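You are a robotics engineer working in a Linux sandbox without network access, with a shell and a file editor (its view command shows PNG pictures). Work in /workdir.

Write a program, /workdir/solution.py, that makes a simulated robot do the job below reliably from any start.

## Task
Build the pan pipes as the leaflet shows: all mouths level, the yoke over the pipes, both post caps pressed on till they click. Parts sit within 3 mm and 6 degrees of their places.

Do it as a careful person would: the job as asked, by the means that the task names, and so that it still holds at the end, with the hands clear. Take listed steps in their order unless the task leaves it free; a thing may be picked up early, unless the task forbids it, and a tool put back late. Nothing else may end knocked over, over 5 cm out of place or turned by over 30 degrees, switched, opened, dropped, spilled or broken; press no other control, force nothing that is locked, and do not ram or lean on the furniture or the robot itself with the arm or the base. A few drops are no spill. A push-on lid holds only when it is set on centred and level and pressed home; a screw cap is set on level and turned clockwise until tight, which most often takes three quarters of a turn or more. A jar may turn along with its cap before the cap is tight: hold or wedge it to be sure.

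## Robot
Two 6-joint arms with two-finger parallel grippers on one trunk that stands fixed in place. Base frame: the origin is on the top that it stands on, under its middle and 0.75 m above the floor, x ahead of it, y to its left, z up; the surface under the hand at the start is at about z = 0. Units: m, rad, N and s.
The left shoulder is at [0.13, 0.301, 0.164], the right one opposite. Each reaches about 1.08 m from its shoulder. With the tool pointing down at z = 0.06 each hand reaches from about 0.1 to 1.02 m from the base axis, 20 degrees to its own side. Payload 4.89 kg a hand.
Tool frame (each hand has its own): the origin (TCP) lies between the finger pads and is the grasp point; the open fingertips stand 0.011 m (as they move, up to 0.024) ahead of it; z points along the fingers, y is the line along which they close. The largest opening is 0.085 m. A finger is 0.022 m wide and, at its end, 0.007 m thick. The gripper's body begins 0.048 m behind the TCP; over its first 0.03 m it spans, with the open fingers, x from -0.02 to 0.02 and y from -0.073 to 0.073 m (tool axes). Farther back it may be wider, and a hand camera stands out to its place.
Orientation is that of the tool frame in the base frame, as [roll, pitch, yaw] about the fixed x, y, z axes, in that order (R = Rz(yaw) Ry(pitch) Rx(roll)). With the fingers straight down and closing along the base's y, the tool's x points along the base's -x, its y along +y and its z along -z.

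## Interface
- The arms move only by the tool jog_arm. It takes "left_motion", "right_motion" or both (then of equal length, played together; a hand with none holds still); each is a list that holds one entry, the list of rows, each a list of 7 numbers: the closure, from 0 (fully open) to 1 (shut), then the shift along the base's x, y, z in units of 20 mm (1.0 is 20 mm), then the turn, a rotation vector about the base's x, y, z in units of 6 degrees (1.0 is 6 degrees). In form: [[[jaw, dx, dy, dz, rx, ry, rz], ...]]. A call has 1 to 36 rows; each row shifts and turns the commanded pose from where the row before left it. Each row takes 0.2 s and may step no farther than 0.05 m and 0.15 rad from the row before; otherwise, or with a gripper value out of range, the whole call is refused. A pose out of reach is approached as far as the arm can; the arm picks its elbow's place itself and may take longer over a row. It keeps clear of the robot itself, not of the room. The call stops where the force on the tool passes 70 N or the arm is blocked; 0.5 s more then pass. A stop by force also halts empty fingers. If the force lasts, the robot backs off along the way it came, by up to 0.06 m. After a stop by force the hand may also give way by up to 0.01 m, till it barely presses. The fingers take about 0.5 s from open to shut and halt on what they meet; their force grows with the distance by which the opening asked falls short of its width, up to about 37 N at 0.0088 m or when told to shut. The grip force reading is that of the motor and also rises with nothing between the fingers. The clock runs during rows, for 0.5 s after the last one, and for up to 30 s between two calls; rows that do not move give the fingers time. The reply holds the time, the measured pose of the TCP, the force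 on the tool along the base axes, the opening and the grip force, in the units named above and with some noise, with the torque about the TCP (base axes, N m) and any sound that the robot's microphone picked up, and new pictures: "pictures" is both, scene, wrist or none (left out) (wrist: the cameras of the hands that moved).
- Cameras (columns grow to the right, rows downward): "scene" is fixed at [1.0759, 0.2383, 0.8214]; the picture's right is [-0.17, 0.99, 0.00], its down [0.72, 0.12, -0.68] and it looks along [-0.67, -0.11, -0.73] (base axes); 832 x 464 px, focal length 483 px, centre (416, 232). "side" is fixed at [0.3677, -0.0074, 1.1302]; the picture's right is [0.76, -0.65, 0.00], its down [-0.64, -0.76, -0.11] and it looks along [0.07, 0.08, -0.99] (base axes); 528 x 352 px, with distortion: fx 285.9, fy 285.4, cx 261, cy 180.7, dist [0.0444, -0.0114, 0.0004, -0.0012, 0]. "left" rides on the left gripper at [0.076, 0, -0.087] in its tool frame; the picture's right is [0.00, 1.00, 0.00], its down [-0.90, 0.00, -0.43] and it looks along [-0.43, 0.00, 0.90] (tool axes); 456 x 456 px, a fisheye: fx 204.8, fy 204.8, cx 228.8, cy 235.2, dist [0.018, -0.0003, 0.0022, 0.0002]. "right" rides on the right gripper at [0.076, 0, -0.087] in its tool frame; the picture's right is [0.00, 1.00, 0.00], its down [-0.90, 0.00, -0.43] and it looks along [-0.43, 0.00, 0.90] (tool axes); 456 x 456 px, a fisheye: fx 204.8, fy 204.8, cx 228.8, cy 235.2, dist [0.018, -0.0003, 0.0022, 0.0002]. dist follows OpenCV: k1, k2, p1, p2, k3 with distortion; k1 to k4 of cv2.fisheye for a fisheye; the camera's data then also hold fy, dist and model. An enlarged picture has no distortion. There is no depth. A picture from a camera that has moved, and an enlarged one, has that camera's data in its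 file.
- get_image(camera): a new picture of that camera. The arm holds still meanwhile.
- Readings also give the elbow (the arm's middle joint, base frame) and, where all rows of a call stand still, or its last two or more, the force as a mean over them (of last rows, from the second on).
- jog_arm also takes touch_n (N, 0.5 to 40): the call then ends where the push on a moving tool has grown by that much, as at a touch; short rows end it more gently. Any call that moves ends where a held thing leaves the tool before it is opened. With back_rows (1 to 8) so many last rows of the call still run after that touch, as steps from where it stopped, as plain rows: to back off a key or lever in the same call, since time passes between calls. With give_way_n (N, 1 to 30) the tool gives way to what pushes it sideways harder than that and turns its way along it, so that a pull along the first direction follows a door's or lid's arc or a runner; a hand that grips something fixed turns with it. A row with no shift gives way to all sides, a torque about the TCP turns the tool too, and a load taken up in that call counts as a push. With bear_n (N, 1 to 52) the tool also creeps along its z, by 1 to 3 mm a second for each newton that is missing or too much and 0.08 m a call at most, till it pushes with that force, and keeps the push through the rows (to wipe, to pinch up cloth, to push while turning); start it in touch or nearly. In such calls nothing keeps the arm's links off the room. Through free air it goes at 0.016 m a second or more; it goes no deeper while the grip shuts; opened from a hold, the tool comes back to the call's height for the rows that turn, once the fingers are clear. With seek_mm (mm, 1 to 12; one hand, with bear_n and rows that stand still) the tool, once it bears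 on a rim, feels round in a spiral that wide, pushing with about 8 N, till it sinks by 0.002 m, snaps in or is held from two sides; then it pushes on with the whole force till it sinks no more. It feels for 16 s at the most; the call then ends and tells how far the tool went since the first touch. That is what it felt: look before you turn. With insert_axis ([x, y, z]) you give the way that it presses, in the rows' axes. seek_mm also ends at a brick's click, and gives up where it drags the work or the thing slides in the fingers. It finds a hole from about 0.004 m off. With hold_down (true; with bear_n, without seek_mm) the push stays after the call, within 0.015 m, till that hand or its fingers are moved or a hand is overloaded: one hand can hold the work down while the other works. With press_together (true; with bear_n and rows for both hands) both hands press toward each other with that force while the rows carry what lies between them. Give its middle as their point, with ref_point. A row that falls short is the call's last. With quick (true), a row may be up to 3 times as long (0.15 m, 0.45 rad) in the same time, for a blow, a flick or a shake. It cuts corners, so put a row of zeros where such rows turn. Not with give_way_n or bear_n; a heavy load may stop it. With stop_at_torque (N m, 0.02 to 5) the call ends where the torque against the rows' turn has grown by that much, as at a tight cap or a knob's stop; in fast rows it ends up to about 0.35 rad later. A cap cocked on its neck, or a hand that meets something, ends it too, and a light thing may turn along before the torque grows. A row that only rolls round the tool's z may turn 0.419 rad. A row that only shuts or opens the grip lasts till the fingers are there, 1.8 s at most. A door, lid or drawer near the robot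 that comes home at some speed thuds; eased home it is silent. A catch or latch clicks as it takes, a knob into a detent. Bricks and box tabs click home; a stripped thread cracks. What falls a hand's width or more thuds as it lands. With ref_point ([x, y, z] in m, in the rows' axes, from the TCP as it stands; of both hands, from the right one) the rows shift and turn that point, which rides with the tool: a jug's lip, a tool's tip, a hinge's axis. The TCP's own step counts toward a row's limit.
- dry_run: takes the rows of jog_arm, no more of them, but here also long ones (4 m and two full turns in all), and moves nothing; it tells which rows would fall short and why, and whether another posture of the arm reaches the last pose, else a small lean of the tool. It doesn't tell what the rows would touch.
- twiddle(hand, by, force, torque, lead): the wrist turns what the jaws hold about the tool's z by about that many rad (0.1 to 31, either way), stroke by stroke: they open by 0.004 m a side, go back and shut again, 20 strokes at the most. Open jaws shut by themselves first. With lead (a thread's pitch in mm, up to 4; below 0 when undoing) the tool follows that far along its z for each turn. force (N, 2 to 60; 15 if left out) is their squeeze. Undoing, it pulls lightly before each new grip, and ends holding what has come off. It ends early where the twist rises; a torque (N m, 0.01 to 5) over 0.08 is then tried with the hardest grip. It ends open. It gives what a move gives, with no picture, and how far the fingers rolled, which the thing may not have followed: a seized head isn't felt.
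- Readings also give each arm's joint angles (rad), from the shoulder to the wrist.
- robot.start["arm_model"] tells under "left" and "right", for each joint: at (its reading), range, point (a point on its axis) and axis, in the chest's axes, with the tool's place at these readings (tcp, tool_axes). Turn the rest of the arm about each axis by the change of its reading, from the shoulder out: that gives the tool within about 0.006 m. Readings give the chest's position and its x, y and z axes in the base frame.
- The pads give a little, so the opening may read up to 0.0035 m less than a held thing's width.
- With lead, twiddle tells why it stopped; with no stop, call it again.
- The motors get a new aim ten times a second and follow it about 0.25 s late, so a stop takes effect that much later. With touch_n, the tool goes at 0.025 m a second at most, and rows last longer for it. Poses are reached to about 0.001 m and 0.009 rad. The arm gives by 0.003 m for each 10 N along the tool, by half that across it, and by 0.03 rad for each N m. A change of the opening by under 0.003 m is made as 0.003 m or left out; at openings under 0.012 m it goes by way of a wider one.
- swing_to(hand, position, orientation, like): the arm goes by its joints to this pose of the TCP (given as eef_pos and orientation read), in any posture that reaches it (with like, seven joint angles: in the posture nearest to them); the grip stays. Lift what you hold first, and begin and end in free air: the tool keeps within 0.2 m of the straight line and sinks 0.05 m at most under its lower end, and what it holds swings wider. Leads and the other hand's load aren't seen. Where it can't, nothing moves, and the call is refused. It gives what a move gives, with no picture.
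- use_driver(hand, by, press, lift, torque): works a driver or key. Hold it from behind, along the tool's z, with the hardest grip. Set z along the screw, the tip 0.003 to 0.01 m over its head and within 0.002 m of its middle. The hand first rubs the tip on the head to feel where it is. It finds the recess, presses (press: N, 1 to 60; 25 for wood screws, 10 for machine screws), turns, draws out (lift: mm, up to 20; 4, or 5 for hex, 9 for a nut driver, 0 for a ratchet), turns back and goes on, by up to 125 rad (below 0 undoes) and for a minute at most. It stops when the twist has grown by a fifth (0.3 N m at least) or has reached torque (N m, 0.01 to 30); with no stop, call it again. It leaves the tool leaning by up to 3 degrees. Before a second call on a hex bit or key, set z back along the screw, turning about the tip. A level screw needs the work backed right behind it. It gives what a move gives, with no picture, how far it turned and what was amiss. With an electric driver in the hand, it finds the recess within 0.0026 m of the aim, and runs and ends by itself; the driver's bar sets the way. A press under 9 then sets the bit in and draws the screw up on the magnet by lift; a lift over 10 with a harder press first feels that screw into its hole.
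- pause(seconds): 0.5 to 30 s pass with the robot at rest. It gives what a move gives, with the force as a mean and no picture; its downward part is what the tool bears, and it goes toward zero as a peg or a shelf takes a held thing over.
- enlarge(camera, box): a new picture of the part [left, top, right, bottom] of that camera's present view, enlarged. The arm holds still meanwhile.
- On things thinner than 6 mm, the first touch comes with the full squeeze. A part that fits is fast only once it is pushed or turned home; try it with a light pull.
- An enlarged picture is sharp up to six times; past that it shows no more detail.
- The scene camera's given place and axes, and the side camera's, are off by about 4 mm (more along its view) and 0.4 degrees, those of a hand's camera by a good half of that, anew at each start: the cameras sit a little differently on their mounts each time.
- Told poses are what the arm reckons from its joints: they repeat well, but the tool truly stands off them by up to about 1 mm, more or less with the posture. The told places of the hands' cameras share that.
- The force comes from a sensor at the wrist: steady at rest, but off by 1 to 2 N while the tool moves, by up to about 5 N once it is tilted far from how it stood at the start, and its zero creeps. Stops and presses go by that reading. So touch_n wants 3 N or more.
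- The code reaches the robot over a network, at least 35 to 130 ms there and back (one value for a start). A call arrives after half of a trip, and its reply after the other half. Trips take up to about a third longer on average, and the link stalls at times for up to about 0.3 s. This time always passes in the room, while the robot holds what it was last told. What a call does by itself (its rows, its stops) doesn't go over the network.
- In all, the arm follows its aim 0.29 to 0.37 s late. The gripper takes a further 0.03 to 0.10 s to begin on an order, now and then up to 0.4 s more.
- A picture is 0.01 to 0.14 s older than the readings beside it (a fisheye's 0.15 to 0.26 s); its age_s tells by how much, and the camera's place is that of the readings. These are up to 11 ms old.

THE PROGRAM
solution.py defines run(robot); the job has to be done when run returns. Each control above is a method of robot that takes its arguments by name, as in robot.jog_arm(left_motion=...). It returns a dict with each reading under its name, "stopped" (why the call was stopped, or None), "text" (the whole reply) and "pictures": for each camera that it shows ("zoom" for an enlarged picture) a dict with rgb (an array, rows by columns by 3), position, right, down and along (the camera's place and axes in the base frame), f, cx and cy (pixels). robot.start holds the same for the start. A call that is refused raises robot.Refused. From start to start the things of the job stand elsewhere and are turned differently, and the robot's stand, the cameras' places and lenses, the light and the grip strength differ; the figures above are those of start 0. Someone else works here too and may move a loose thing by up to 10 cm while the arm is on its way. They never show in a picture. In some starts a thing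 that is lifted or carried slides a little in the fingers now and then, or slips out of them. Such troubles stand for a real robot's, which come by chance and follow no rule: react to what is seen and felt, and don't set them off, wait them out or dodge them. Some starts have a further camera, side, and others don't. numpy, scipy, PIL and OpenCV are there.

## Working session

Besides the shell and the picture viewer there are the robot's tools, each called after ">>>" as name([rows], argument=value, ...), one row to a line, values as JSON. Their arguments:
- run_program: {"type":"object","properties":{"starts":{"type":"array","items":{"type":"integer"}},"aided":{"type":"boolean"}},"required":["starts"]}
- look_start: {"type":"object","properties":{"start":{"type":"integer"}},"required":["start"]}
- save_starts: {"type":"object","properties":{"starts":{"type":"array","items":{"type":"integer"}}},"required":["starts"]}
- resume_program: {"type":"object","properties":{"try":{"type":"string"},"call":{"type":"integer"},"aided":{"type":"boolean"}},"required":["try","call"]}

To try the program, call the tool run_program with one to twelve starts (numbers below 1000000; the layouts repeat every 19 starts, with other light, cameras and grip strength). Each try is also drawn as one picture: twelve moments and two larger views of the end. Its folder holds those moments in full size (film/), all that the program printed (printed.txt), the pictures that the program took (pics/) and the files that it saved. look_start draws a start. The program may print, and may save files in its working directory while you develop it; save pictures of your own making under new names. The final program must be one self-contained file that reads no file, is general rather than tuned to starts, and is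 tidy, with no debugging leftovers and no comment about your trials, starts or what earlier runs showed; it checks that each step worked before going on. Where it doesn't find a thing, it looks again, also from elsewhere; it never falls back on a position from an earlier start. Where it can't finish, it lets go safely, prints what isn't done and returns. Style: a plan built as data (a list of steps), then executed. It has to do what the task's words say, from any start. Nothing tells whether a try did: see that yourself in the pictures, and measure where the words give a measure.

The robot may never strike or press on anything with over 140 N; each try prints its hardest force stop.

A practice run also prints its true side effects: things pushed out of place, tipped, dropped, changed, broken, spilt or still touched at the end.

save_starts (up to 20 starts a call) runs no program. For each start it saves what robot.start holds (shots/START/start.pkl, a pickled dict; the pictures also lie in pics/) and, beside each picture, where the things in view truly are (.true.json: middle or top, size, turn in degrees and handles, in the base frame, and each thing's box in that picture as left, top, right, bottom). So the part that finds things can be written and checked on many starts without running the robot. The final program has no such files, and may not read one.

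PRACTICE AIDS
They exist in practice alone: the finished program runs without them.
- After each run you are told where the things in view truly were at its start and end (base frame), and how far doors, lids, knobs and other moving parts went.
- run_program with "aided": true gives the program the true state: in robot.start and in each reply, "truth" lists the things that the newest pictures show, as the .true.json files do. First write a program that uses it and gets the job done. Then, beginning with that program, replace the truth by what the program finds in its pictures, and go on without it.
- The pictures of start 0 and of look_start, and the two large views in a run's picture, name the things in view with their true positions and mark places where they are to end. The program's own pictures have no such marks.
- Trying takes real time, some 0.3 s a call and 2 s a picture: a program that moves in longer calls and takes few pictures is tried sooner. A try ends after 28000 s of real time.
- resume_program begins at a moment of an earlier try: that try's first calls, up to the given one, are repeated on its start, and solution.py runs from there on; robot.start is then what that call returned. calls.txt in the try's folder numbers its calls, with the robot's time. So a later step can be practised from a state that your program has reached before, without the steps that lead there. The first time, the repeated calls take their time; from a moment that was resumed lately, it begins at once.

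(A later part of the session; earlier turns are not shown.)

```bash
cd /workdir && cat src/e_parts.py
```

```text
# ---------------------------------------------------------------- the parts' shapes

TILTS = np.radians([0, 15, 22, 30, 38, 45])
SKIM = BOARD_TOP - 0.0015


def block(low, high, spacing=0.005):
    """Points that fill a box."""
    axes = [np.linspace(a, b, 2 + int(abs(b - a) / spacing)) for a, b in zip(low, high)]
    return np.stack(np.meshgrid(*axes), -1).reshape(-1, 3)


def column(radius, low, high, centre=(0, 0, 0)):
    return lathe([(radius, z) for z in np.linspace(low, high, 2 + int((high - low) / 0.005))], centre, 12)


def frame_body():
    steps = [block((x - PITCH / 2, -STEP_HALF, 0), (x + PITCH / 2, STEP_HALF, z)) for x, _, z in RIMS]
    posts = [column(POST_RADIUS, 0, PIN_TOP, (x, 0, 0)) for x in (-POST_X, POST_X)]
    return np.vstack([block((*-FRAME_HALF, 0), (*FRAME_HALF, FRAME_PLATE)), *steps, *posts])


def over_steps(points, eye):
    """Which points of the frame no higher step hides from the eye (frame axes)."""
    rays = points[:, None] + np.linspace(0.002, 0.12, 60)[:, None] * unit(eye - points)[:, None]
    step = np.round(rays[..., 0] / PITCH).astype(int) + 4
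    inside = (step >= 0) & (step < 9) & (abs(rays[..., 1]) < STEP_HALF + 0.001)
    return ~(inside & (rays[..., 2] < RIMS[np.clip(step, 0, 8), 2] + 0.001)).any(1)


def hole_outlines(view, pose, layer, middle, radius, depth):
    """What shows of a hole's bottom: the parts of its upper and lower edge that lie within the other."""
    eye, ends = pose.inverse()(view.camera.p), (middle, middle - UP * depth)
    edges = [loop(view, pose, layer, ring(radius, end), hole=True) for end in ends]
    return [edge.only(np.linalg.norm(at_height(eye, edge.points, other[2]) - other, axis=1) < radius - 0.0003)
            for edge, other in zip(edges, ends[::-1])]


def socket_outline(view, frame, index):
    rim = loop(view, frame, "light", ring(SOCKET_RADIUS, RIMS[index]), hole=True)
    return rim.only(over_steps(rim.points, frame.inverse()(view.camera.p)))


def pin_outline(view, frame, end, yoked):
    profile = [(PIN_RADIUS, SHOULDER + 0.001 + yoked * 0.004), (PIN_RADIUS, PIN_TOP - 0.0007), (PIN_RADIUS - 0.0007, PIN_TOP)]
    return silhouette(view, frame, "gold", lathe(profile, (end * POST_X, 0, 0), 24), 0.0005)


def mouth_outline(view, pose, middle=(0, 0, 0)):
    return loop(view, pose, "light", ring(BORE_RADIUS, middle), hole=True)


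class Part:
    """A part of the kit, with its place in the frame's axes and its pose while it is not fitted there.

    WIDTH is what the fingers close on, GAPE how far they open, BITE how far down they take it.
    The hand may tilt by MOST_TILT to fit the part, and down to LEAST_TILT to set it on the board.
    A part that has been handled may be in its place already, or have fallen over.
    """

    MOST_TILT, LEAST_TILT = 0.9, -1.0

    def __init__(self, name, height, place):
        self.name, self.height, self.foot, self.place = name, height, -UP * height, Pose(place)
        self.pose, self.handled, self.fitted = None, False, False

    @property
    def middle(self):
        return self.pose(self.foot / 2)

    @property
    def askew(self):
        return False

    def headings(self):
        return np.radians(np.arange(15, 350, 7.5))

    def approaches(self):
        """The ways to take the part, as (cost, heading, tilt)."""
        return [(0.5 * (tilt > 0) + tilt, heading, tilt) for heading in self.headings() for tilt in TILTS]

    def grasps(self, floor, heading, tilt):
        """The tool poses that take the part from that side, the best first."""
        asides = (0, 0.003, -0.003, 0.006, -0.006)
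        if tilt:
            asides = sorted((0.005, 0.007, 0.009), key=lambda aside: abs(aside - 0.015 * tilt))
        return [fingertips_at(self.pose.p - UP * self.BITE, floor, heading, tilt, aside)
                for aside in ([0.011] if floor == SKIM else asides)]

    def caught(self, views, home):
        """The pose at which the views show the part in its place or stuck above it; None if they don't."""
        fits = [fit_pose(home.nudged(np.array([0, 0, rise, 0, pitch, 0])),
                         lambda pose: [edge for view in views for edge in self.marks(view, pose)],
                         [0.002, 0.002, 0.003, 0, 0.02 * (len(self.PITCHES) > 1), 0], (0.002, 0.001, 0.0007))
                for rise in self.RISES for pitch in self.PITCHES]
        pose, share = max(fits, key=lambda fit: fit[1])
        print("  caught", self.name, (pose.p - home.p) * 1000, round(np.degrees(pose.lean), 1), round(share, 2))  # dev
        return pose if share > self.LEAST_SHARE else None


def can_stand(grip):
    """Whether the wrist can turn a part upright that has these axes in the tool's."""
    return grip[2, 2] < -0.57 and abs(grip[1, 2]) < 0.15


class RoundPart(Part):
    """A part that may fall over. It is then taken at a slant, from which a turn of the wrist stands it up.

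    SHARES tell how far from its top it may be taken then, SIDES from which sides.
    """

    @property
    def askew(self):
        return self.pose.lean > 0.06

    def toward_foot(self):
        return np.arctan2(-self.pose.R[1, 2], -self.pose.R[0, 2]) % (2 * np.pi)

    def approaches(self):
        if not self.askew:
            return super().approaches()
        ways = []
        for side, tilt in itertools.product(np.radians(self.SIDES), [*TILTS, np.radians(52)]):
            heading = (self.toward_foot() + side) % (2 * np.pi)
            grip = tool_axes(heading, tilt).T @ self.pose.R
            from_underneath = side == 0 and tilt > self.pose.lean
            if grip[2, 2] < 0.8 and not from_underneath:
                cost = 0.2 * max(tilt, np.arccos(-grip[2, 2])) if can_stand(grip) else 0.4 + tilt
                ways.append((cost + 0.3 * abs(np.sin(2 * side)), heading, tilt))
        return ways

    def grasps(self, floor, heading, tilt):
        if not self.askew:
            return super().grasps(floor, heading, tilt)
        return [fingertips_at(self.pose(self.foot * share) - UP * depth, floor, heading, tilt, 0.014 * tilt)
                for share in self.SHARES for depth in (0.006, 0.004)]

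    def contours(self, views, obstacles=None):
        """The part's contours in the views, as a function of its pose, without what the obstacles hide."""
        def outlines(pose):
            edges = [silhouette(view, pose, self.LAYER, self.shape) for view in views]
            return edges if obstacles is None else [
                edge.only(in_sight(edge.view.camera.p, pose(edge.points), obstacles)) for edge in edges]

        return outlines

    def spot(self, arm, reach):
        if not self.askew:
            return self.spot_standing(arm, reach)
        view = arm.zoom(self.pose([(0, 0, 0), self.foot]), 0.02)
        _, share = fit_pose(self.pose, self.contours([view]), [0.0005] * 3 + [0] * 3, (0.002, 0.001), snug=0.001)
        print("  lying", round(share, 2))  # dev
        return self.pose if share > 0.25 else None


class Pipe(RoundPart):
    WIDTH, GAPE, BITE, MOST_TILT = 2 * PIPE_RADIUS, 0.038, 0.036, 0.1
    LAYER, SHARES, SIDES = "gold", (0.45, 0.35, 0.55, 0.25, 0.65, 0.15, 0.75, 0.85), (0, 180)
    DOUBT_IN_HAND = [0.003, 0.003, 0.003, 0.03, 0.03, 0]
    SINKS, SWINGS = (0, 0.006, 0.012, 0.018, -0.006), (0, 0.05, -0.05, 0.1, -0.1, 0.15, -0.15)
    RISES, PITCHES, LEAST_SHARE = np.arange(0, 0.022, 0.004), (0,), 0.75

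    def __init__(self, index):
        super().__init__(f"{NOTES[index]} pipe", LENGTHS[index], (SOCKET_X[index], 0, MOUTH_LEVEL))
        self.body = column(PIPE_RADIUS, -self.height, 0)
        self.shape = lathe([(PIPE_RADIUS - 0.001, -self.height), (PIPE_RADIUS, 0.001 - self.height), (PIPE_RADIUS, 0)])

    def marks(self, view, pose):
        return [mouth_outline(view, pose)]

    def spot_standing(self, arm, reach):
        view = arm.zoom(self.pose.p, reach + 0.01)
        seen = spot_mouth(view, self.pose.p, reach)
        if seen is None or abs(seen[2] - self.pose.p[2]) > max(0.004, 0.4 * reach):
            return None
        return Pose(at_height(view.camera.p, seen, self.pose.p[2]))

    def band(self, views, obstacles, pose):
        """How plainly the views show the colour band that is near the mouth."""
        steps = []
        for view in views:
            axis = pose(-UP * (np.array([0.006, 0.018, 0.031])[:, None] + np.linspace(-0.002, 0.002, 5))[..., None])
            across = np.cross(pose.R[:, 2], view.camera.p - pose.p)
            skin = axis + PIPE_RADIUS * unit(np.cross(across, pose.R[:, 2]))
            if in_sight(view.camera.p, skin[:, 2], obstacles).all():
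                colours = np.array([view.sample(name, view.project(skin)).mean(1) for name in ("red", "gold")])
                steps.append(np.linalg.norm(np.diff(colours), axis=0).min())
        return np.median(steps or 0.02)

    def attitude(self, views, obstacles):
        """The fallen pipe's pose in these views, and the share of its contours that they bear out."""
        pose, share = fit_pose(self.pose, self.contours(views, obstacles), [0.01, 0.01, 0.01, 0.1, 0.1, 0],
                               (0.012, 0.008, 0.005, 0.003, 0.002, 0.001), snug=0.0007)
        ends = [posed(pose(self.foot / 2), leaning(np.arctan2(z[1], z[0]), np.arccos(z[2])), self.height)
                for z in (pose.R[:, 2], -pose.R[:, 2])]
        print("  attitude", pose(self.foot / 2) * 1000, np.degrees(pose.lean), round(share, 2), [round(float(self.band(views, obstacles, e)), 3) for e in ends])  # dev
        return max(ends, key=lambda end: self.band(views, obstacles, end)), share

    def look_in_hand(self, arm, pose):
        top, bottom = arm.zoom(pose.p, 0.018), arm.zoom(pose([self.foot, self.foot + UP * 0.03]), 0.035)

        def outlines(pose):
            side = silhouette(bottom, pose, self.LAYER, self.shape)
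            return [mouth_outline(top, pose), side.only(side.points[:, 2] < 0.04 - self.height)]

        return outlines


class Yoke(Part):
    WIDTH, GAPE, BITE = 2 * YOKE_HALF[1], 0.046, 0.018
    DOUBT_IN_HAND = [0.004, 0.001, 0.002, 0.001, 0.004, 0.01]
    SINKS, SWINGS = (0, 0.005), (0, 0.05, -0.05, 0.1, -0.1)
    RISES, PITCHES, LEAST_SHARE = (0, 0.004, 0.009, 0.017, 0.042), (0, 0.04, -0.04, 0.085, -0.085), 0.4

    def __init__(self):
        super().__init__("yoke", YOKE_THICK, (0, 0, SHOULDER + YOKE_THICK))
        self.body = block((*-YOKE_HALF, -YOKE_THICK), (*YOKE_HALF, 0))

    def headings(self):
        return (self.pose.yaw + np.array([0, np.pi])) % (2 * np.pi)

    def marks(self, view, pose):
        layer = "light red"
        holes = [(x, YOKE_HOLE) for x in SOCKET_X] + [(x, PIN_HOLE) for x in (-POST_X, POST_X)]
        return [silhouette(view, pose, layer, YOKE_CORNERS, 0.003)] + [
            edge for x, radius in holes for edge in hole_outlines(view, pose, layer, np.array([x, 0, 0]), radius, YOKE_THICK)]

    def look(self, arm, pose, margin):
        """Outlines of the half that lies on the camera's side."""
        end = np.sign(pose.R[:, 0] @ arm.pose.R[:, 0])
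        view = arm.zoom(pose([(end * 0.035, 0, 0), (end * YOKE_HALF[0], 0, 0)]), margin)
        return lambda pose: [edge.only(end * edge.points[:, 0] > 0.02) for edge in self.marks(view, pose)]

    def spot(self, arm, reach):
        outlines = self.look(arm, self.pose, reach + 0.007)
        reaches = [r for r in (0.006, 0.004, 0.002, 0.001, 0.0007) if r < reach / 2]
        pose, share = fit_pose(self.pose, outlines, [0.005, 0.005, 0.003, 0, 0.01, 0.03], reaches)
        print("  yoke", pose.p * 1000, np.degrees(pose.yaw), np.degrees(pose.lean), round(share, 2))  # dev
        return pose if share > 0.4 else None

    def look_in_hand(self, arm, pose):
        return self.look(arm, pose, 0.012)


class Cap(RoundPart):
    WIDTH, GAPE, BITE, MOST_TILT, LEAST_TILT = 2 * CAP_RADIUS, 0.032, 0.0125, 0.1, np.radians(-15)
    LAYER, SHARES, SIDES = "brass", (0.47,), np.arange(0, 360, 15)
    DOUBT_IN_HAND = [0.0007, 0.0007, 0.002, 0, 0, 0]
    SINKS, SWINGS = (0,), (0,)
    RISES, PITCHES, LEAST_SHARE = (0, 0.004, 0.008), (0,), 0.55

    def __init__(self, end):
        super().__init__("post cap", CAP_HEIGHT, (end * POST_X, 0, SHOULDER + YOKE_THICK + CAP_HEIGHT))
        self.body, self.clicked = column(CAP_RADIUS, -CAP_HEIGHT, 0), False
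        self.shape = lathe([(CAP_RADIUS, -CAP_HEIGHT), (CAP_RADIUS, -0.0055), (0.0077, -0.0035), (0.0069, -0.0019),
                            (0.0057, -0.0008), (0.004, -0.0003), (0.001, 0)])

    def marks(self, view, pose):
        return [silhouette(view, pose, self.LAYER, self.shape)]

    def search(self, views, pose, reach):
        """The level shift of the pose, within reach, at which the cap's contour shows best, and how well."""
        shifts, scores = Grid(Pose(), (reach, reach), 0.0005).points.reshape(-1, 1, 3), []
        for edge in self.contours(views)(pose):
            view, pixels = edge.view, edge.view.project(pose(edge.points) + shifts)
            step = edge.normals * 0.0006 * view.focal / np.linalg.norm(pose.p - view.camera.p)
            falls = view.sample(self.LAYER, pixels - step) - view.sample(self.LAYER, pixels + step)
            scores.append(np.clip(falls / 0.1, 0, 1).mean(1))
        scores = np.mean(scores, 0)
        return pose.shifted(shifts[scores.argmax(), 0]), scores.max()

    def spot_standing(self, arm, reach):
        view = arm.zoom(self.pose([(0, 0, 0), self.foot]), reach + 0.014)
        rough, score = self.search([view], self.pose, reach)
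        pose, share = fit_pose(rough, self.contours([view]), [0.001, 0.001, 0, 0, 0, 0], (0.001, 0.0007), snug=0.0006)
        print("  cap", pose.p * 1000, round(score, 2), round(share, 2))  # dev
        return pose if share > 0.5 and score > 0.65 else None

    def attitude(self, views, obstacles):
        """The pose, on either end or lying any way round, that fits these views best, and the share that they bear out."""
        fits, ways = [], [(0, 0), (0, 180)] + [(yaw, 90) for yaw in range(0, 360, 15)]
        for yaw, lean in ways:
            rough, _ = self.search(views, posed(self.middle, leaning(*np.radians([yaw, lean])), self.height), 0.006)
            doubt = [0.001, 0.001, 0.001, 0.1 * (lean == 90), 0, 0]
            fits.append(fit_pose(rough, self.contours(views, obstacles), doubt, (0.001, 0.0007), snug=0.0003))
        pose, share = max(fits, key=lambda fit: fit[1])
        core = ring(0.004, pose(self.foot / 2), 8)
        colour = np.median([view.sample(self.LAYER, view.project(core)) for view in views])
        print("  attitude", pose(self.foot / 2) * 1000, np.degrees(pose.lean), round(float(colour), 2), np.array([s for _, s in fits]) * 100 // 1)  # dev
        return pose, share * (colour > 0.22)

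    def look_in_hand(self, arm, pose):
        view = arm.zoom(pose([(0, 0, 0), self.foot]), 0.018)

        def outlines(pose):
            edge = silhouette(view, pose, self.LAYER, self.shape, 0.0005)
            between_pads = abs((pose(edge.points) - pose.p) @ arm.pose.R[:, 1]) < 0.0065
            return [edge.only(between_pads & (edge.points[:, 2] < 0.001 - CAP_HEIGHT))]

        return outlines


def spot_mouth(view, guess, reach):
    """Where the view shows a pipe's mouth near the guess; None if it doesn't."""
    places = Grid(Pose(guess), (reach, reach), 0.001).points.reshape(-1, 3) + UP * guess[2]
    scores = mouth_score([view], places, 0.0045)
    for _ in range(4):
        if scores.max() > 0.12:
            place = places[scores.argmax()]
            pose, share = fit_pose(Pose(place), lambda pose: [mouth_outline(view, pose)], [0.006, 0.006, 0.006, 0, 0, 0])
            print("  spot", (at_height(view.camera.p, pose.p, guess[2]) - guess) * 1000, round((pose.p - guess)[2] * 1000, 1), round(scores.max(), 2), round(share, 2))  # dev
            if share > 0.7 and abs(pose.p[2] - guess[2]) < 0.012:
                return pose.p
            scores[np.linalg.norm(places - place, axis=1) < 0.004] = 0
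    return None


def fingertips_at(point, floor, heading, tilt, aside):
    """The tool pose that has the point so far aside of the fingertips' middle, away from the camera.

    The fingertips' lower corners stay above the floor.
    """
    axes, height = tool_axes(heading, tilt), max(point[2], floor + 0.002 + (0.011 - aside) * np.sin(tilt))
    return Pose([*point[:2], height] - axes @ (-aside, 0, FINGERTIP), axes)


def tool_for(grip, top, heading, yaw=None):
    """The tool pose that holds a part upright with its top there; grip is the part's pose in tool axes."""
    spin = heading - heading_of(grip.R.T)
    if yaw is not None:
        spin = yaw + np.pi * np.round((spin - yaw) / np.pi)
    return Pose.flat(top, spin) * grip.inverse()


def hand_boxes(gape):
    """Boxes (low, high) round the hand, in tool axes, for fingers that stand so far apart."""
    half = gape / 2
    fingers = [((-wide, s * half, back), (wide, s * (half + thick), front)) for s in (-1, 1)
               for wide, thick, back, front in ((0.011, 0.008, 0.019, 0.023), (0.011, 0.015, -0.016, 0.019),
                                                (0.014, 0.033, -0.048, -0.014))]
    rest = [((-0.02, -0.066, -0.085), (0.02, 0.066, -0.04)), ((-0.04, -0.04, -0.24), (0.04, 0.04, -0.07)),
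            ((-0.054, -0.025, -0.118), (0.097, 0.025, -0.08))]
    return [(np.minimum(a, b), np.maximum(a, b)) for a, b in fingers + rest]


@functools.cache
def hand_points(gape):
    return np.vstack([block(low, high, 0.02) for low, high in hand_boxes(gape)])


def clearance(tool, gape, obstacles):
    """How near the hand comes to the obstacles' points, up to 0.03 m."""
    points = tool.inverse()(obstacles)
    points = points[(abs(points - (0.02, 0, -0.11)) < (0.11, 0.1, 0.17)).all(1)]
    return min(np.linalg.norm(np.maximum(np.maximum(low - points, points - high), 0), axis=1).min(initial=0.03)
               for low, high in hand_boxes(gape))
```

```bash
cd /workdir && sed -n 1,420p src/f_job.py
```

```text
# ---------------------------------------------------------------- the job

SAFE_HEIGHT = 0.26
TWIST = 0.06 * np.array([1, 2, 1, 0, -1, -2, -1, 0])
ENDS = (-1, 1)
SLIDE = 0.032
CLUTTER_HEIGHT, CLUTTER_GAP = 0.12, 0.03

Grasp = collections.namedtuple("Grasp", "cost heading tilt gape tool")


class Job:
    """What is known of the room, and the steps that build the pan pipes."""

    def __init__(self, robot):
        self.robot, readings = robot, dict(robot.start)
        self.arms = [Arm(robot, side, readings) for side in ("left", "right")]
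        self.arm, self.board, self.frame, self.held, self.grip = self.arms[0], None, None, None, None
        self.pipes, self.yoke, self.caps = [Pipe(i) for i in range(len(NOTES))], Yoke(), {end: Cap(end) for end in ENDS}
        self.parts = [*self.pipes, self.yoke, *self.caps.values()]
        self.stands, self.glints, self.surveys, self.disturbed = np.zeros((0, 3)), [], 0, False

    def home(self, part):
        return self.frame * part.place

    def outward(self, end):
        """The heading from the frame's middle toward that end."""
        return (self.frame.yaw + (end < 0) * np.pi) % (2 * np.pi)

    def obstacles(self, but=None):
        poses = {part: self.home(part) if part.fitted else part.pose for part in self.parts if part is not but}
        return np.vstack([self.stands, self.frame(frame_body())]
                         + [pose(part.body) for part, pose in poses.items() if pose is not None])

    def landmarks(self):
        """Points on all known things but the frame's plate, on which a lost part may lie."""
        points = self.obstacles()
        return points[(abs(self.frame.inverse()(points)) > (*FRAME_HALF + 0.001, FRAME_PLATE + 0.001)).any(1)]

    def cruise(self):
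        """The height at which the hand, and what it holds, passes over everything."""
        hang = 0 if self.held is None else np.linalg.norm(self.grip(self.held.foot))
        return max(SAFE_HEIGHT, MOUTH_LEVEL + 0.015 + hang)

    def overhang(self, tool, gape):
        """How far the hand reaches into the space round the board, where other things may stand."""
        points = tool(hand_points(gape))
        beyond = (abs(self.board.inverse()(points)[:, :2]) - BOARD_HALF).max(1)
        return np.minimum(beyond - CLUTTER_GAP, CLUTTER_HEIGHT - points[:, 2]).max(initial=0)

    # -- getting to know the room

    def locate_board(self):
        views = [View(picture, Lens()) for picture in self.robot.start["pictures"].values()]
        self.board = find_board(views)
        for arm in self.arms:
            if self.board is None:
                arm.travel(Pose((0.42, 0.7 * arm.base[1], 0.37), tool_axes(np.pi)), 0.37)
                views.append(arm.look())
                self.board = find_board(views[-2:])
        if self.board is None:
            raise Trouble("the board with the kit is not to be seen")
        self.arm, idle = sorted(self.arms, key=lambda arm: np.linalg.norm(arm.base - self.board.p))
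        idle.travel(Pose(idle.base + (0.2, 0.5 * np.sign(idle.base[1]), 0.33), tool_axes(np.pi)), 0.33)

    def survey(self, lanes=(0, 0.075)):
        """Pictures of the whole board from a zigzag of stations on two lanes, which are other ones each time."""
        arm, shift, height = self.arm, 0.05 * np.sin(2 * self.surveys), max(0.28, self.cruise())
        stations = [self.board((x + shift, 0, 0)) + (lanes[(k + self.surveys) % 2], 0, 0)
                    for k, x in enumerate(np.linspace(-0.36, 0.36, 7))]
        if np.linalg.norm(stations[0] - arm.pose.p) > np.linalg.norm(stations[-1] - arm.pose.p):
            stations.reverse()
        self.surveys, views = self.surveys + 1, []
        for station in stations:
            goals = [arm.camera_over(place, height, np.pi) for place in np.linspace(station, self.board.p, 10)]
            arm.travel(next((goal for goal in goals if arm.solve(goal) is not None), goals[-1]), height)
            views.append(arm.look())
        keep(f"survey{self.surveys}", views)  # dev
        return views

    def place_frame(self, views):
        frame = find_frame(views, self.board, any(part.fitted for part in self.parts), self.frame and self.frame.yaw)
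        if frame is None:
            raise Trouble("the frame is not to be seen")
        self.frame = frame

    def locate_kit(self):
        """Finds the frame and the parts that are not fitted yet."""
        views = self.survey()
        if not self.arm.lens.calibrated:
            balance(views, self.board)
            self.place_frame(views)
            mouth = find_pipes(views, self.board, self.frame, LENGTHS)[0]
            if mouth is None:
                raise Trouble("the longest pipe is not to be seen")
            self.calibrate(mouth, floor_at(self.board, mouth) + LENGTHS[0])
            self.board = fit_board(views, self.board)
            print("board", self.board.p * 1000, np.degrees(self.board.yaw))  # dev
        self.place_frame(views)
        self.measure_frame()
        if self.held is None:
            self.place_parts(views)

    def lost(self, kind):
        return [part for part in self.parts if isinstance(part, kind) and not part.fitted and part.pose is None]

    def place_parts(self, views):
        """Finds the loose parts anew, but for the pipes that still stand where they were."""
        for part in self.parts:
            if part.handled and not part.fitted:
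                self.look_again(part)
            elif not isinstance(part, Pipe):
                part.pose = None
        if self.lost(Yoke):
            self.place_yoke(views)
        if self.lost(Pipe):
            self.place_standing_pipes(views)
        if self.lost(Pipe):
            self.place_fallen_pipes(views + self.survey((-0.125, 0.125)))
        self.place_caps(views)

    def place_yoke(self, views):
        yoke = self.yoke
        yoke.pose = find_yoke(views, self.board, self.frame)
        if yoke.pose is not None and not yoke.handled:
            sleeper = block((-0.006, -0.022, -YOKE_REST), (0.006, 0.022, -YOKE_THICK))
            self.stands = np.vstack([self.stands] + [yoke.pose(sleeper + (x, 0, 0)) for x in (-0.095, 0.095)])

    def place_standing_pipes(self, views):
        holder = block((-HOLDER_HALF, -HOLDER_HALF, 0), (HOLDER_HALF, HOLDER_HALF, HOLDER_TOP))
        pipes, others = self.lost(Pipe), [pipe.pose for pipe in self.pipes if pipe.pose is not None]
        for pipe, mouth in zip(pipes, find_pipes(views, self.board, self.frame, [pipe.height for pipe in pipes], others)):
            if mouth is not None:
                pipe.pose = Pose([*mouth[:2], floor_at(self.board, mouth) + pipe.height])
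                if pipe.handled:
                    self.examine(pipe)
                else:
                    self.stands = np.vstack([self.stands, Pose.flat(mouth * [1, 1, 0], self.board.yaw)(holder)])

    def place_fallen_pipes(self, views):
        for pipe in self.lost(Pipe):
            pickle.dump(([v.picture for v in views], self.arm.lens.error, self.arm.lens.gain, self.board.p, self.board.R, self.landmarks(), pipe.name), open(f"fall{self.surveys}.pkl", "wb"))  # dev
            pipe.pose = find_fallen_pipe(views, self.board, self.landmarks(), pipe.height)
            if pipe.pose is not None:
                self.examine(pipe)

    def place_caps(self, views):
        """Lists the golden spots that may be caps, each at the height of what it stands on, and hands out the best."""
        known, self.glints = self.landmarks(), []
        contours = self.caps[1].contours(views, cKDTree(known))
        for top in find_caps(views, self.board, self.frame, known)[:5]:
            seen, _ = fit_pose(Pose(top), lambda pose: [in_clear(edge, pose) for edge in contours(pose)],
                               [0.004, 0.004, 0.006, 0, 0, 0], (0.006, 0.004, 0.003))
            on_frame = (abs(self.frame.inverse()(seen.p)[:2]) < FRAME_HALF).all()
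            self.glints.append(Pose([*seen.p[:2], CAP_HEIGHT + (FRAME_PLATE if on_frame else floor_at(self.board, seen.p))]))
        print("glints", [g.p * 1000 for g in self.glints])  # dev
        for cap in self.lost(Cap):
            cap.pose = self.glints.pop(0) if self.glints else None

    def calibrate(self, mouth, height):
        """Learns how the camera sits on the hand, by looking at one pipe's mouth from many sides."""
        arm, lens = self.arm, self.arm.lens
        mouth, sights = np.array([*mouth[:2], height]), []

        def solve():
            def misses(x):
                lens.error = x[:6]
                spread = [(view.project([*x[6:], height]) - pixel) / view.focal * np.linalg.norm(view.told.p - mouth)
                          for view, pixel in sights]
                return np.r_[np.concatenate(spread) / 0.0003, x[:3] / 0.004, x[3:6] / 0.005]

            fit = least_squares(misses, np.r_[lens.error, mouth[:2]], x_scale=0.001, loss="soft_l1", f_scale=2.0)
            mouth[:2] = fit.x[6:]
            return np.abs(misses(fit.x)[:-6]) * 0.0003

        for heading, rise, ahead, aside in ((180, 0.06, 0.04, 0), (180, 0.16, 0.07, 0.06), (90, 0.16, 0, -0.06),
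                                            (90, 0.05, 0.08, 0), (180, 0.05, 0, -0.04), (270, 0.17, 0.08, -0.06),
                                            (270, 0.16, 0, 0.05), (270, 0.05, 0.08, 0.04), (270, 0.05, 0, 0)):
            axes = tool_axes(np.radians(heading))
            goal = Pose(mouth + UP * rise - axes @ (ahead, aside, 0), axes)
            if arm.solve(goal) is None or arm.objection(*arm.arch(goal, height + 0.05)):
                continue
            arm.travel(goal, height + 0.05)
            view = arm.zoom(mouth, 0.03)
            seen = spot_mouth(view, mouth, 0.02)
            if seen is not None:
                sights.append((view, view.project(seen)))
                misses = solve()
        keep("calib", [v for v, _ in sights])  # dev
        if sights: print("calib", len(sights), lens.error * 1000, misses * 1000, mouth * 1000)  # dev
        if len(sights) < 6 or np.median(misses) > 0.0005:
            lens.error = np.zeros(6)
            raise Trouble("the camera could not be calibrated")
        lens.calibrated = True

    def frame_outlines(self, view, frame, sockets, ends):
        """The edges of these sockets and pins, or of the pipes' mouths where the sockets are filled."""
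        return [pin_outline(view, frame, end, self.yoke.fitted) for end in ends if not self.caps[end].fitted] + [
            mouth_outline(view, frame, self.pipes[i].place.p) if self.pipes[i].fitted else socket_outline(view, frame, i)
            for i in sockets]

    def measure_frame(self):
        arm, height, heading, views = self.arm, self.cruise(), self.outward(1), []
        marks = np.array([pipe.place.p if pipe.fitted else rim for pipe, rim in zip(self.pipes, RIMS)])
        for end, aside in ((-1, 0.04), (-1, -0.04), (1, -0.04), (1, 0.04)):
            arm.travel(arm.camera_over(self.frame((0.07 * end, aside, 0)), height, heading), height)
            points = [(end * POST_X, 0, PIN_TOP), *marks[[4 + end * i for i in (1, 2, 3, 4)]]]
            views.append((end, arm.zoom(self.frame(points), 0.016)))

        def outlines(sockets):
            return lambda frame: [edge for end, view in views for edge in self.frame_outlines(
                view, frame, [i for i in sockets if end * (i - 4) > 0], [end])]

        keep(f"frame{self.surveys}", [v for _, v in views])  # dev
        filled = [i for i, pipe in enumerate(self.pipes) if pipe.fitted]
        frame, _ = fit_pose(self.frame, outlines(filled), [0.01, 0.01, 0, 0, 0, 0.05], (0.007, 0.005, 0.003, 0.002, 0.001))
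        frame, share = fit_pose(frame, outlines(range(9)), [0.002, 0.002, 0, 0, 0, 0.01], (0.001, 0.0007), snug=0.0006)
        print("frame", frame.p * 1000, np.degrees(frame.yaw), round(share, 2))  # dev
        if share < 0.5:
            raise Trouble("the frame could not be measured")
        self.frame = frame

    def sight_frame(self, sockets, ends):
        """Corrects the frame's place by how these sockets and pins show from where the hand is."""
        view = self.arm.zoom(self.frame([*RIMS[sockets], *[(end * POST_X, 0, PIN_TOP) for end in ends]]), 0.016)
        for reaches in ((0.0012, 0.0009, 0.0007), (0.003, 0.002, 0.001, 0.0007)):
            frame, share = fit_pose(self.frame, lambda f: self.frame_outlines(view, f, sockets, ends),
                                    [0.002, 0.002, 0, 0, 0, 0], reaches)
            print("  frame", (frame.p - self.frame.p) * 1000, round(share, 2))  # dev
            if share > 0.35:
                self.frame = frame
                return
        raise Trouble("the frame is not where it was")

    # -- taking and carrying

    def grasps(self, part, approaches, floor):
        """The grasps of the part that stay above the floor and touch nothing else."""
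        obstacles = self.obstacles(part)
        if floor == 0:
            rims = [rectangle(BOARD_HALF - inset, BOARD_TOP, 0.003) for inset in np.arange(0, 0.05, 0.003)]
            obstacles = np.vstack([obstacles, self.board(np.vstack([rectangle(BOARD_HALF, 0.004, 0.003), *rims]))])
        if part.askew:
            obstacles = np.vstack([obstacles, part.pose(part.body)])
        obstacles = obstacles[np.linalg.norm((obstacles - part.middle)[:, :2], axis=1) < 0.3]
        for cost, heading, tilt in approaches:
            for rank, tool in enumerate(part.grasps(floor, heading, tilt)):
                rooms = {gape: clearance(tool, gape, obstacles) for gape in (part.GAPE, part.WIDTH + 0.008)}
                for gape, room in rooms.items():
                    if room > 0.0005:
                        cramp = 0.001 / room + 0.002 / (gape - part.WIDTH) + (20 + 80 * part.askew) * self.overhang(tool, gape)
                        yield Grasp(cost + 0.05 * rank + cramp, heading, tilt, gape, tool)
                if rooms[part.GAPE] > 0.007:
                    break

    def attainable(self, tool, obstacles, height):
        """Whether the arm gets to the pose by way of the height, its wrist clear of the obstacles."""
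        angles = self.arm.solve(tool)
        return (angles is not None and obstacles.query(self.arm.links(angles))[0].min() > WRIST_RADIUS
                and not self.arm.objection(*self.arm.arch(tool, height)))

    def spot(self, part, reach):
        """Corrects the part's pose by a close look; returns how far it was off."""
        before, part.pose = part.pose, part.spot(self.arm, reach)
        if part.pose is None:
            raise Trouble(f"the {part.name} is not where it was")
        return np.linalg.norm(part.pose.p - before.p)

    def examine(self, part):
        """Finds how a part that may have fallen lies, if it is there, by looking from the sides where least hides it."""
        arm, obstacles, views = self.arm, cKDTree(self.obstacles(part)), []
        line = part.pose(np.linspace((0, 0, 0), part.foot, 9))
        stations = [arm.camera_over(part.middle + offset, SAFE_HEIGHT, np.pi)
                    for offset in [*ring(0.1, n=8)[[0, 4, 2, 6, 1, 5, 3, 7]], 0]]
        for goal in sorted(stations, key=lambda goal: -in_sight(goal(CAMERA_PLACE), line + UP * 0.004, obstacles).sum()):
            near_board = (abs(self.board.inverse()(goal.p)[:2]) < BOARD_HALF + 0.13).all()
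            if len(views) < 4 and near_board and self.attainable(goal, obstacles, SAFE_HEIGHT):
                arm.travel(goal, SAFE_HEIGHT)
                views.append(arm.zoom(line, 0.03))
        keep(f"exam{arm.readings['time']:.0f}", views)  # dev
        pose, share = part.attitude(views, obstacles) if views else (None, 0)
        part.pose = pose if share > 0.4 else None
        if part.pose is not None and not part.askew:
            part.pose = Pose(pose.p)

    def best_grasp(self, part, approaches, wanted, floor):
        """The grasp that the arm can get to, as upright and as near the wanted heading as may be; or None."""
        obstacles = cKDTree(self.obstacles(part))
        options = sorted(self.grasps(part, approaches, floor),
                         key=lambda grasp: grasp.cost + 0.1 * abs(wrap(grasp.heading - wanted)))
        return next((grasp for grasp in options if self.attainable(grasp.tool, obstacles, SAFE_HEIGHT)), None)

    def hover(self, part, wanted, floor):
        """Brings the hand over the part and looks closely; returns the grasp to go down to, or None if there is none."""
        for _ in range(3):
            rough = self.best_grasp(part, part.approaches(), wanted, floor)
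            if rough is None:
                return None
            print(" grasp", part.name, round(np.degrees(rough.heading)), round(np.degrees(rough.tilt)), round(rough.cost, 2), floor * 1000, rough.gape * 1000)  # dev
            self.arm.jaw = 1 - part.GAPE / OPENING
            self.arm.travel(rough.tool.shifted(UP * (part.BITE + 0.02)), SAFE_HEIGHT)
            self.spot(part, 0.02)
            approach = min(part.approaches(), key=lambda way: abs(wrap(way[1] - rough.heading)) + abs(way[2] - rough.tilt))
            grasp = self.best_grasp(part, [approach], wanted, floor)
            if grasp is not None:
                return grasp
        return None

    def straddle(self, part, wanted, floor):
        """Brings the open fingers round the part, their tips above the floor; False where the arm can't get there."""
        arm, grasp = self.arm, self.hover(part, wanted, floor)
        if grasp is None:
            return False
        arm.jaw = 1 - grasp.gape / OPENING
        arm.move(grasp.tool.shifted(UP * (part.BITE + 0.004)))
        if arm.follow(arm.path([grasp.tool]) + [grasp.tool] * 4, touch_n=8)["stopped"]:
            tips = [arm.pose(block((-0.011, s * grasp.gape / 2, FINGERTIP), (0.011, s * (grasp.gape / 2 + 0.015), FINGERTIP)))
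                    for s in ENDS]
            self.stands = np.vstack([self.stands, *tips])
            raise Trouble(f"something lies in the way beside the {part.name}")
        if self.spot(part, 0.005) > 0.003:
            raise Trouble(f"the {part.name} has moved")
        return True

    def straddle_at_edge(self, part, wanted):
        """Straddles a part that leaves no room for a finger beside the board's edge; a cap is first pushed off that edge."""
        arm = self.arm
        inward = arm.base - part.pose.p
        if floor_at(self.board, part.middle) or not self.straddle(part, np.arctan2(inward[1], inward[0]), SKIM):
            raise Trouble(f"the {part.name} is out of reach")
        if not isinstance(part, Cap):
            return
        way = max((arm.aim.R[:, 1] * (sign, sign, 0) for sign in (-1, 1)),
                  key=lambda way: (abs(self.board.inverse()(part.pose.p + 0.01 * way)[:2]) - BOARD_HALF).max())
        arm.move(arm.aim.shifted(way * (SLIDE + (arm.width - part.WIDTH) / 2)), step=0.004, touch_n=8)
        part.pose = part.pose.shifted(way * SLIDE)
        arm.move(arm.aim.shifted(-way * 0.005), arm.aim.shifted(UP * 0.03 - way * 0.005))
        self.spot(part, 0.02)
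        if not self.straddle(part, wanted, 0.0):
            raise Trouble(f"the {part.name} is out of reach")

    def make_out(self, cap):
        """Examines one golden spot after another, till one turns out to be a cap."""
        while cap.pose is not None:
            self.examine(cap)
            if cap.pose is not None or not self.glints:
                return
            cap.pose = self.glints.pop(0)

    def pick(self, part, wanted):
        arm = self.arm
        if self.disturbed and isinstance(part, Cap):
            self.make_out(part)
        if part.pose is None:
            raise Trouble(f"the {part.name} is not to be seen")
        if part.askew:
            wanted = part.toward_foot()
        if not self.straddle(part, wanted, floor_at(self.board, part.middle)):
            self.straddle_at_edge(part, wanted)
        arm.set_opening(0)
        part.handled = True
        print(" width", arm.width, arm.read("grip_force"), arm.read("contact_force"))  # dev
        if not -0.003 < arm.width - part.WIDTH < 0.003 + 0.003 * part.askew:
            raise Trouble(f"the {part.name} is not in the fingers")
        arm.holding, self.held, self.grip = True, part, arm.pose.inverse() * part.pose

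    def take(self, part, wanted):
        """Gets the part into the hand from above; one that can't be taken so is first put in the open."""
        for _ in range(5):
            if self.held is None:
                self.pick(part, wanted)
            if np.pi - self.grip.lean < part.MOST_TILT and not part.askew:
                return
            self.set_down()
        raise Trouble(f"the {part.name} could not be stood up")

    def carried(self):
        return self.arm.pose * self.grip

    def measure_held(self):
        """Finds how the part sits in the fingers; it may have sunk or swung there."""
        arm, part, expected = self.arm, self.held, self.carried()
        outlines, best = part.look_in_hand(arm, expected), (0.0, None)
        for sink, swing in itertools.product(part.SINKS, part.SWINGS):
            start = arm.pose * Pose(R=turn([0, swing, 0])) * self.grip
            fitted, share = fit_pose(start.shifted(-UP * sink), outlines, part.DOUBT_IN_HAND, (0.005, 0.003, 0.002, 0.001, 0.0007))
            if share > best[0] + 0.03:
                best = share, fitted
            if share > 0.72:
                break
        share, fitted = best
        fitted = fitted or expected  # dev
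        change = expected.inverse() * fitted  # dev
        self.count = getattr(self, "count", 0) + 1  # dev
        pickle.dump(({id(o.view): o.view.picture for o in outlines(fitted)}, fitted.p, fitted.R, arm.lens.error, arm.lens.gain, part.name), open(f"held{self.count}.pkl", "wb"))  # dev
        print(" held", self.count, change.p * 1000, turn_of(change.R) * 1000, (change(part.foot) - part.foot) * 1000, round(share, 2), arm.width, sink, swing)  # dev
        if share < 0.45:
            raise Trouble(f"the {part.name} can't be made out in the fingers")
        self.grip = arm.pose.inverse() * fitted

    def release(self, pose, opening, rise):
        self.held.pose, self.held = pose, None
        self.arm.set_opening(opening)
        self.arm.move(self.arm.aim.shifted(UP * rise))

    def confirm(self, part):
        """Looks whether the part sits in its place; else it counts as loose and lost from sight."""
        part.pose = self.home(part)
        part.fitted = part.spot(self.arm, 0.006) is not None
        part.pose = None
        return part.fitted

    def release_home(self, opening, rise):
        part = self.held
        self.release(self.home(part), opening, rise)
        if not self.confirm(part):
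            raise Trouble(f"the {part.name} does not sit in its place")

    def look_again(self, part):
        """Looks from two sides whether a part that has left the hand is in its place, or stuck above it."""
```

```bash
cd /workdir && sed -n 420,640p src/f_job.py && cat src/g_run.py
```

```text
        """Looks from two sides whether a part that has left the hand is in its place, or stuck above it."""
        arm, home, views = self.arm, self.home(part), []
        top = home(part.body[part.body[:, 2] > -0.001])
        for aside in (-0.05, 0.05):
            arm.travel(arm.camera_over(home((0, aside, 0)), 0.3, self.outward(1)), 0.3)
            views.append(arm.zoom(np.vstack([top, top + UP * 0.02]), 0.012))
        keep(f"again{arm.readings['time']:.0f}", views)  # dev
        part.pose = part.caught(views, home)
        part.fitted = part.pose is not None and np.linalg.norm(part.pose(part.body) - home(part.body), axis=1).max() < 0.003

    def line_up(self, top, heading, yaw=None):
        """Brings the carried part's top to the place, making up for the arm's own small miss."""
        arm = self.arm
        arm.move(tool_for(self.grip, top, heading, yaw))
        for _ in range(2):
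            miss = (top + self.held.foot - self.carried()(self.held.foot)) * [1, 1, 0]
            print(" miss", miss * 1000)  # dev
            if np.linalg.norm(miss) < 0.0006:
                break
            arm.move(arm.aim.shifted(miss))

    def lower(self, height):
        """Lets the carried part down till its top is about at the height, stirring it where it catches."""
        arm = self.arm
        line = arm.aim
        for radius in (0, 0.001, 0.0015, 0.002):
            if radius:
                start = Pose([*line.p[:2], arm.aim.p[2]], line.R)
                reply = arm.follow([start.shifted(d) for d in np.tile(ring(radius, n=6), (2, 1))] + [start],
                                   bear_n=3, insert_axis=[0, 0, -1])
                print(" stir", self.carried().p * 1000, reply["stopped"], arm.read("contact_force"))  # dev
            if self.carried().p[2] > height + 0.0015:
                reply = arm.follow(arm.path([arm.aim.shifted(UP * (height - 0.001 - self.carried().p[2]))], 0.003), touch_n=3)
                print(" lower", self.carried().p * 1000, str(reply["stopped"])[:20], arm.read("contact_force"), arm.read("wrist_torque") * 100)  # dev
            if self.carried().p[2] < height + 0.0045:
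                return True
        return False

    def twist_in(self, height):
        """Bears on the carried pipe and twists it to and fro while it sinks; True if its mouth gets to the height."""
        arm, axes, before = self.arm, self.arm.aim.R, np.inf
        while height + 0.0015 < self.carried().p[2] < before - 0.004:
            before = self.carried().p[2]
            reply = arm.follow([Pose(arm.aim.p, turn(UP * a) @ axes) for a in np.tile(TWIST, 3)], bear_n=4, insert_axis=[0, 0, -1])
            print(" after", self.carried()(self.held.foot) * 1000, round((self.carried().p[2] - height) * 1000, 1), reply["stopped"], arm.read("contact_force"))  # dev
        return self.carried().p[2] < height + 0.006

    def free_place(self, points, standing):
        """The tool pose that stands or lays the carried part on the nearest place where it can be taken well again.

        Returns it with the pose that the part will have, or None.
        """
        arm, part, obstacles = self.arm, self.held, cKDTree(points)
        tilt = max(tilt_of(leaning(0, 0 if standing else np.pi / 2) @ self.grip.R.T), part.LEAST_TILT)
        if part.pose.lean > 3:
            tilt = part.LEAST_TILT  # turned as far as may be, a part that stood on its head drops on its side
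        places = Grid(self.board, BOARD_HALF - 0.03, 0.02).points.reshape(-1, 3)
        places = places[np.linalg.norm(places - arm.base, axis=1) > 0.29]
        cramp = np.maximum(0.05 - cKDTree(points[:, :2]).query(places[:, :2])[0], 0)
        headings = np.r_[heading_of(arm.pose.R), np.radians(np.arange(30, 350, 30))]
        costs = (np.linalg.norm(places - arm.pose.p, axis=1) + 20 * cramp)[:, None] + 0.1 * abs(headings - headings[0])

        def roomy(tool):
            return (tool(hand_points(part.GAPE))[:, 2].min() > BOARD_TOP - 0.006 * (not standing)
                    and self.overhang(tool, part.GAPE) < 0.008 and clearance(tool, part.GAPE, points) > 0.01)

        for i, k in zip(*np.unravel_index(np.argsort(costs, None), costs.shape)):
            axes = tool_axes(headings[k], tilt)
            body = (Pose(R=axes) * self.grip)(part.body)
            goal = Pose(places[i] - [*body.mean(0)[:2], body[:, 2].min() - BOARD_TOP], axes)
            rest = goal * self.grip
            if (obstacles.query(rest(part.body))[0].min() < 0.015 or not roomy(goal)
                    or not all(floor_at(self.board, end) for end in (rest.p, rest(part.foot)))):
                continue
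            part.pose = Pose.flat([*rest(part.foot)[:2], BOARD_TOP + part.height], rest.yaw) if standing else rest
            again = part.grasps(BOARD_TOP, *((headings[k], 0) if standing else (part.toward_foot(), np.pi / 4)))[0]
            if roomy(again) and all(self.attainable(tool, obstacles, self.cruise()) for tool in (again, goal)):
                return goal, part.pose
        return None

    def set_down(self):
        """Puts the carried part on the board, carrying it as low as may be."""
        arm, part, points = self.arm, self.held, self.obstacles(self.held)
        found = (can_stand(self.grip.R) and self.free_place(points, True)) or (
            isinstance(part, RoundPart) and self.free_place(points, False))
        if not found:
            raise Trouble(f"there is no free place for the {part.name}")
        obstacles, (goal, rest) = cKDTree(points), found

        def roomy(tool):
            angles = arm.solve(tool)
            return (angles is not None and obstacles.query(arm.links(angles))[0].min() > WRIST_RADIUS
                    and clearance(tool, part.WIDTH, points) > 0.008 and self.overhang(tool, part.WIDTH) < 0.015
                    and obstacles.query((tool * self.grip)(part.body))[0].min() > 0.008)

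        for height in (*np.arange(goal.p[2] + 0.03, self.cruise(), 0.03), self.cruise()):
            way = arm.arch(goal, height)
            if all(map(roomy, arm.route(*way[:2], 0.015, 0.1, sweep=True))) and not arm.objection(*way):
                break
        print(" set down", rest.p * 1000, np.degrees([rest.lean, heading_of(goal.R), tilt_of(goal.R)]), height)  # dev
        arm.travel(goal.shifted(UP * 0.02), height)
        arm.follow(arm.path([goal.shifted(-UP * 0.005)], 0.002), touch_n=4)
        print(" down", (arm.pose.p - goal.p) * 1000, arm.read("contact_force"))  # dev
        self.release(rest, part.GAPE, 0.04)
        if part.askew and isinstance(part, Pipe):
            self.examine(part)

    # -- building

    def fit_pipe(self, index):
        arm, pipe, heading = self.arm, self.pipes[index], self.outward(1)
        if pipe.fitted:
            return
        self.take(pipe, heading)
        height = self.cruise()
        arm.travel(tool_for(self.grip, self.home(pipe).p + UP * (pipe.height + 0.015), heading), height)
        self.measure_held()
        for _ in range(3):
            home = self.home(pipe).p
            arm.move(tool_for(self.grip, [*home[:2], self.carried().p[2]], heading),
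                     tool_for(self.grip, home + UP * (SOCKET_DEPTH + 0.02), heading), step=0.02, touch_n=8)
            self.measure_held()
            self.sight_frame(list(range(index + 1, 9))[:3], [1] * (index > 5))
            self.line_up(self.home(pipe).p + UP * (SOCKET_DEPTH + 0.002), heading)
            if self.twist_in(MOUTH_LEVEL):
                return self.release_home(0.03, 0.055)
        raise Trouble(f"the {pipe.name} did not go in")

    def fit_yoke(self):
        arm, yoke = self.arm, self.yoke
        if yoke.fitted:
            return
        self.take(yoke, self.outward(1))
        end = min(ENDS, key=lambda end: abs(self.outward(end) - heading_of(arm.pose.R)))
        heading, over_pipes = self.outward(end), np.array([0, 0, MOUTH_LEVEL + YOKE_THICK + 0.003])
        arm.move(arm.aim.shifted(UP * 0.04))
        self.measure_held()
        beside = np.array([0, 0.035 * np.sign(self.frame.inverse()(arm.pose.p)[1]), 0.012])
        arm.travel(tool_for(self.grip, self.frame(over_pipes + beside), heading, self.frame.yaw), SAFE_HEIGHT)
        self.sight_frame([], [end])
        arm.move(tool_for(self.grip, self.frame(over_pipes + UP * 0.012), heading, self.frame.yaw))
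        self.measure_held()
        self.line_up(self.frame(over_pipes), heading, self.frame.yaw)
        if not self.lower(yoke.place.p[2]):
            raise Trouble("the yoke did not go over the pipes")
        self.release_home(yoke.GAPE, 0.07)

    def fit_cap(self, end):
        arm, cap, heading = self.arm, self.caps[end], self.outward(end)
        if cap.fitted:
            return
        self.take(cap, heading)
        over_pin, clicks = PIN_TOP + CAP_HEIGHT + 0.002, arm.clicks
        for height in (SAFE_HEIGHT, 0, 0):
            arm.travel(tool_for(self.grip, [*self.home(cap).p[:2], over_pin + 0.02], heading), height)
            self.measure_held()
            self.sight_frame([], [end])
            self.line_up([*self.home(cap).p[:2], over_pin], heading)
            if self.lower(cap.place.p[2]):
                arm.follow([arm.aim] * 8, bear_n=8, insert_axis=[0, 0, -1])
                print(" seated", (self.carried().p - self.home(cap).p) * 1000, arm.read("contact_force"))  # dev
                cap.clicked = arm.clicks > clicks
                return self.release_home(cap.GAPE, 0.03)
            # The cap stands on the pin's top, which tells how high it sits in the fingers.
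            self.grip = arm.pose.inverse() * self.carried().shifted(UP * (PIN_TOP - self.carried()(cap.foot)[2]))
            arm.move(arm.aim.shifted(UP * 0.01))
        raise Trouble("the cap did not go onto its post")

    def press_cap(self, end):
        """Presses on the cap with the shut fingertips, ever harder, till it clicks or has sunk by the click's way."""
        arm, cap = self.arm, self.caps[end]
        self.fit_cap(end)
        if cap.clicked:
            return
        above = Pose(self.home(cap).p + UP * (FINGERTIP + 0.03), tool_axes(self.outward(end)))
        arm.jaw, clicks, heights = 1.0, arm.clicks, []
        arm.travel(above, SAFE_HEIGHT)
        arm.move(above.shifted(-UP * 0.022))
        for force in (10, 25, 38, 52, 10):
            arm.follow([arm.aim] * 8, bear_n=force)
            heights.append(arm.pose.p[2])
            print(" press", force, (arm.pose.p - UP * FINGERTIP - self.home(cap).p) * 1000, arm.read("contact_force"))  # dev
            if arm.clicks > clicks:
                break
        cap.clicked = arm.clicks > clicks or heights[0] - heights[-1] > 0.0009
        arm.move(above)
        arm.set_opening(cap.GAPE)
        if not (self.confirm(cap) and cap.clicked):
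            raise Trouble("the cap did not click")

    def withdraw(self):
        """Lifts the empty hand well clear of the work."""
        self.arm.rise(SAFE_HEIGHT + 0.06)
        self.arm.set_opening(OPENING)

    # -- when a step fails

    def recover(self):
        """Backs out upward and looks the whole board over again."""
        arm, self.disturbed = self.arm, True
        if not arm.holding:
            self.held = None
            arm.set_opening(max(arm.width, 0.03))
        arm.rise(self.cruise())
        if self.held is None:
            arm.jaw = 0.0
        if self.arm.lens.calibrated:
            self.locate_kit()

    def let_go(self):
        """Puts what is carried on the board, or else on what lies under it, and lifts the hand clear."""
        arm = self.arm
        try:
            if arm.holding:
                self.set_down()
        except Trouble:
            if arm.holding:
                arm.follow(arm.path([Pose([*arm.aim.p[:2], FINGERTIP], arm.aim.R)], 0.005), touch_n=4)
                self.release(self.carried(), self.held.GAPE, 0.04)
        self.withdraw()
# ---------------------------------------------------------------- the plan

ATTEMPTS = 8

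PLAN = [
    ("find the board", Job.locate_board),
    ("find the frame and the parts", Job.locate_kit),
    *[(f"set in the {note} pipe", Job.fit_pipe, index) for index, note in enumerate(NOTES)],
    ("lay the yoke over the pipes", Job.fit_yoke),
    ("put on the first cap", Job.fit_cap, -1),
    ("press the first cap till it clicks", Job.press_cap, -1),
    ("put on the second cap", Job.fit_cap, 1),
    ("press the second cap till it clicks", Job.press_cap, 1),
    ("lift the hand clear", Job.withdraw),
]


def perform(job, name, action, *arguments):
    """Carries out one step, looking round anew after each failure; tells whether it worked."""
    for attempt in range(ATTEMPTS):
        try:
            if attempt:
                job.recover()
            action(job, *arguments)
            return True
        except (Trouble, job.robot.Refused) as trouble:
            print(f"Trying to {name}: {trouble}.")
    return False


def run(robot):
    job = Job(robot)
    for number, step in enumerate(PLAN):
        if not perform(job, *step):
            try:
                job.let_go()
            except (Trouble, robot.Refused) as trouble:
                print(f"Letting go: {trouble}.")
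            print("Not done:", "; ".join(name for name, *_ in PLAN[number:]))
            return
    print("The pan pipes are built.")
```

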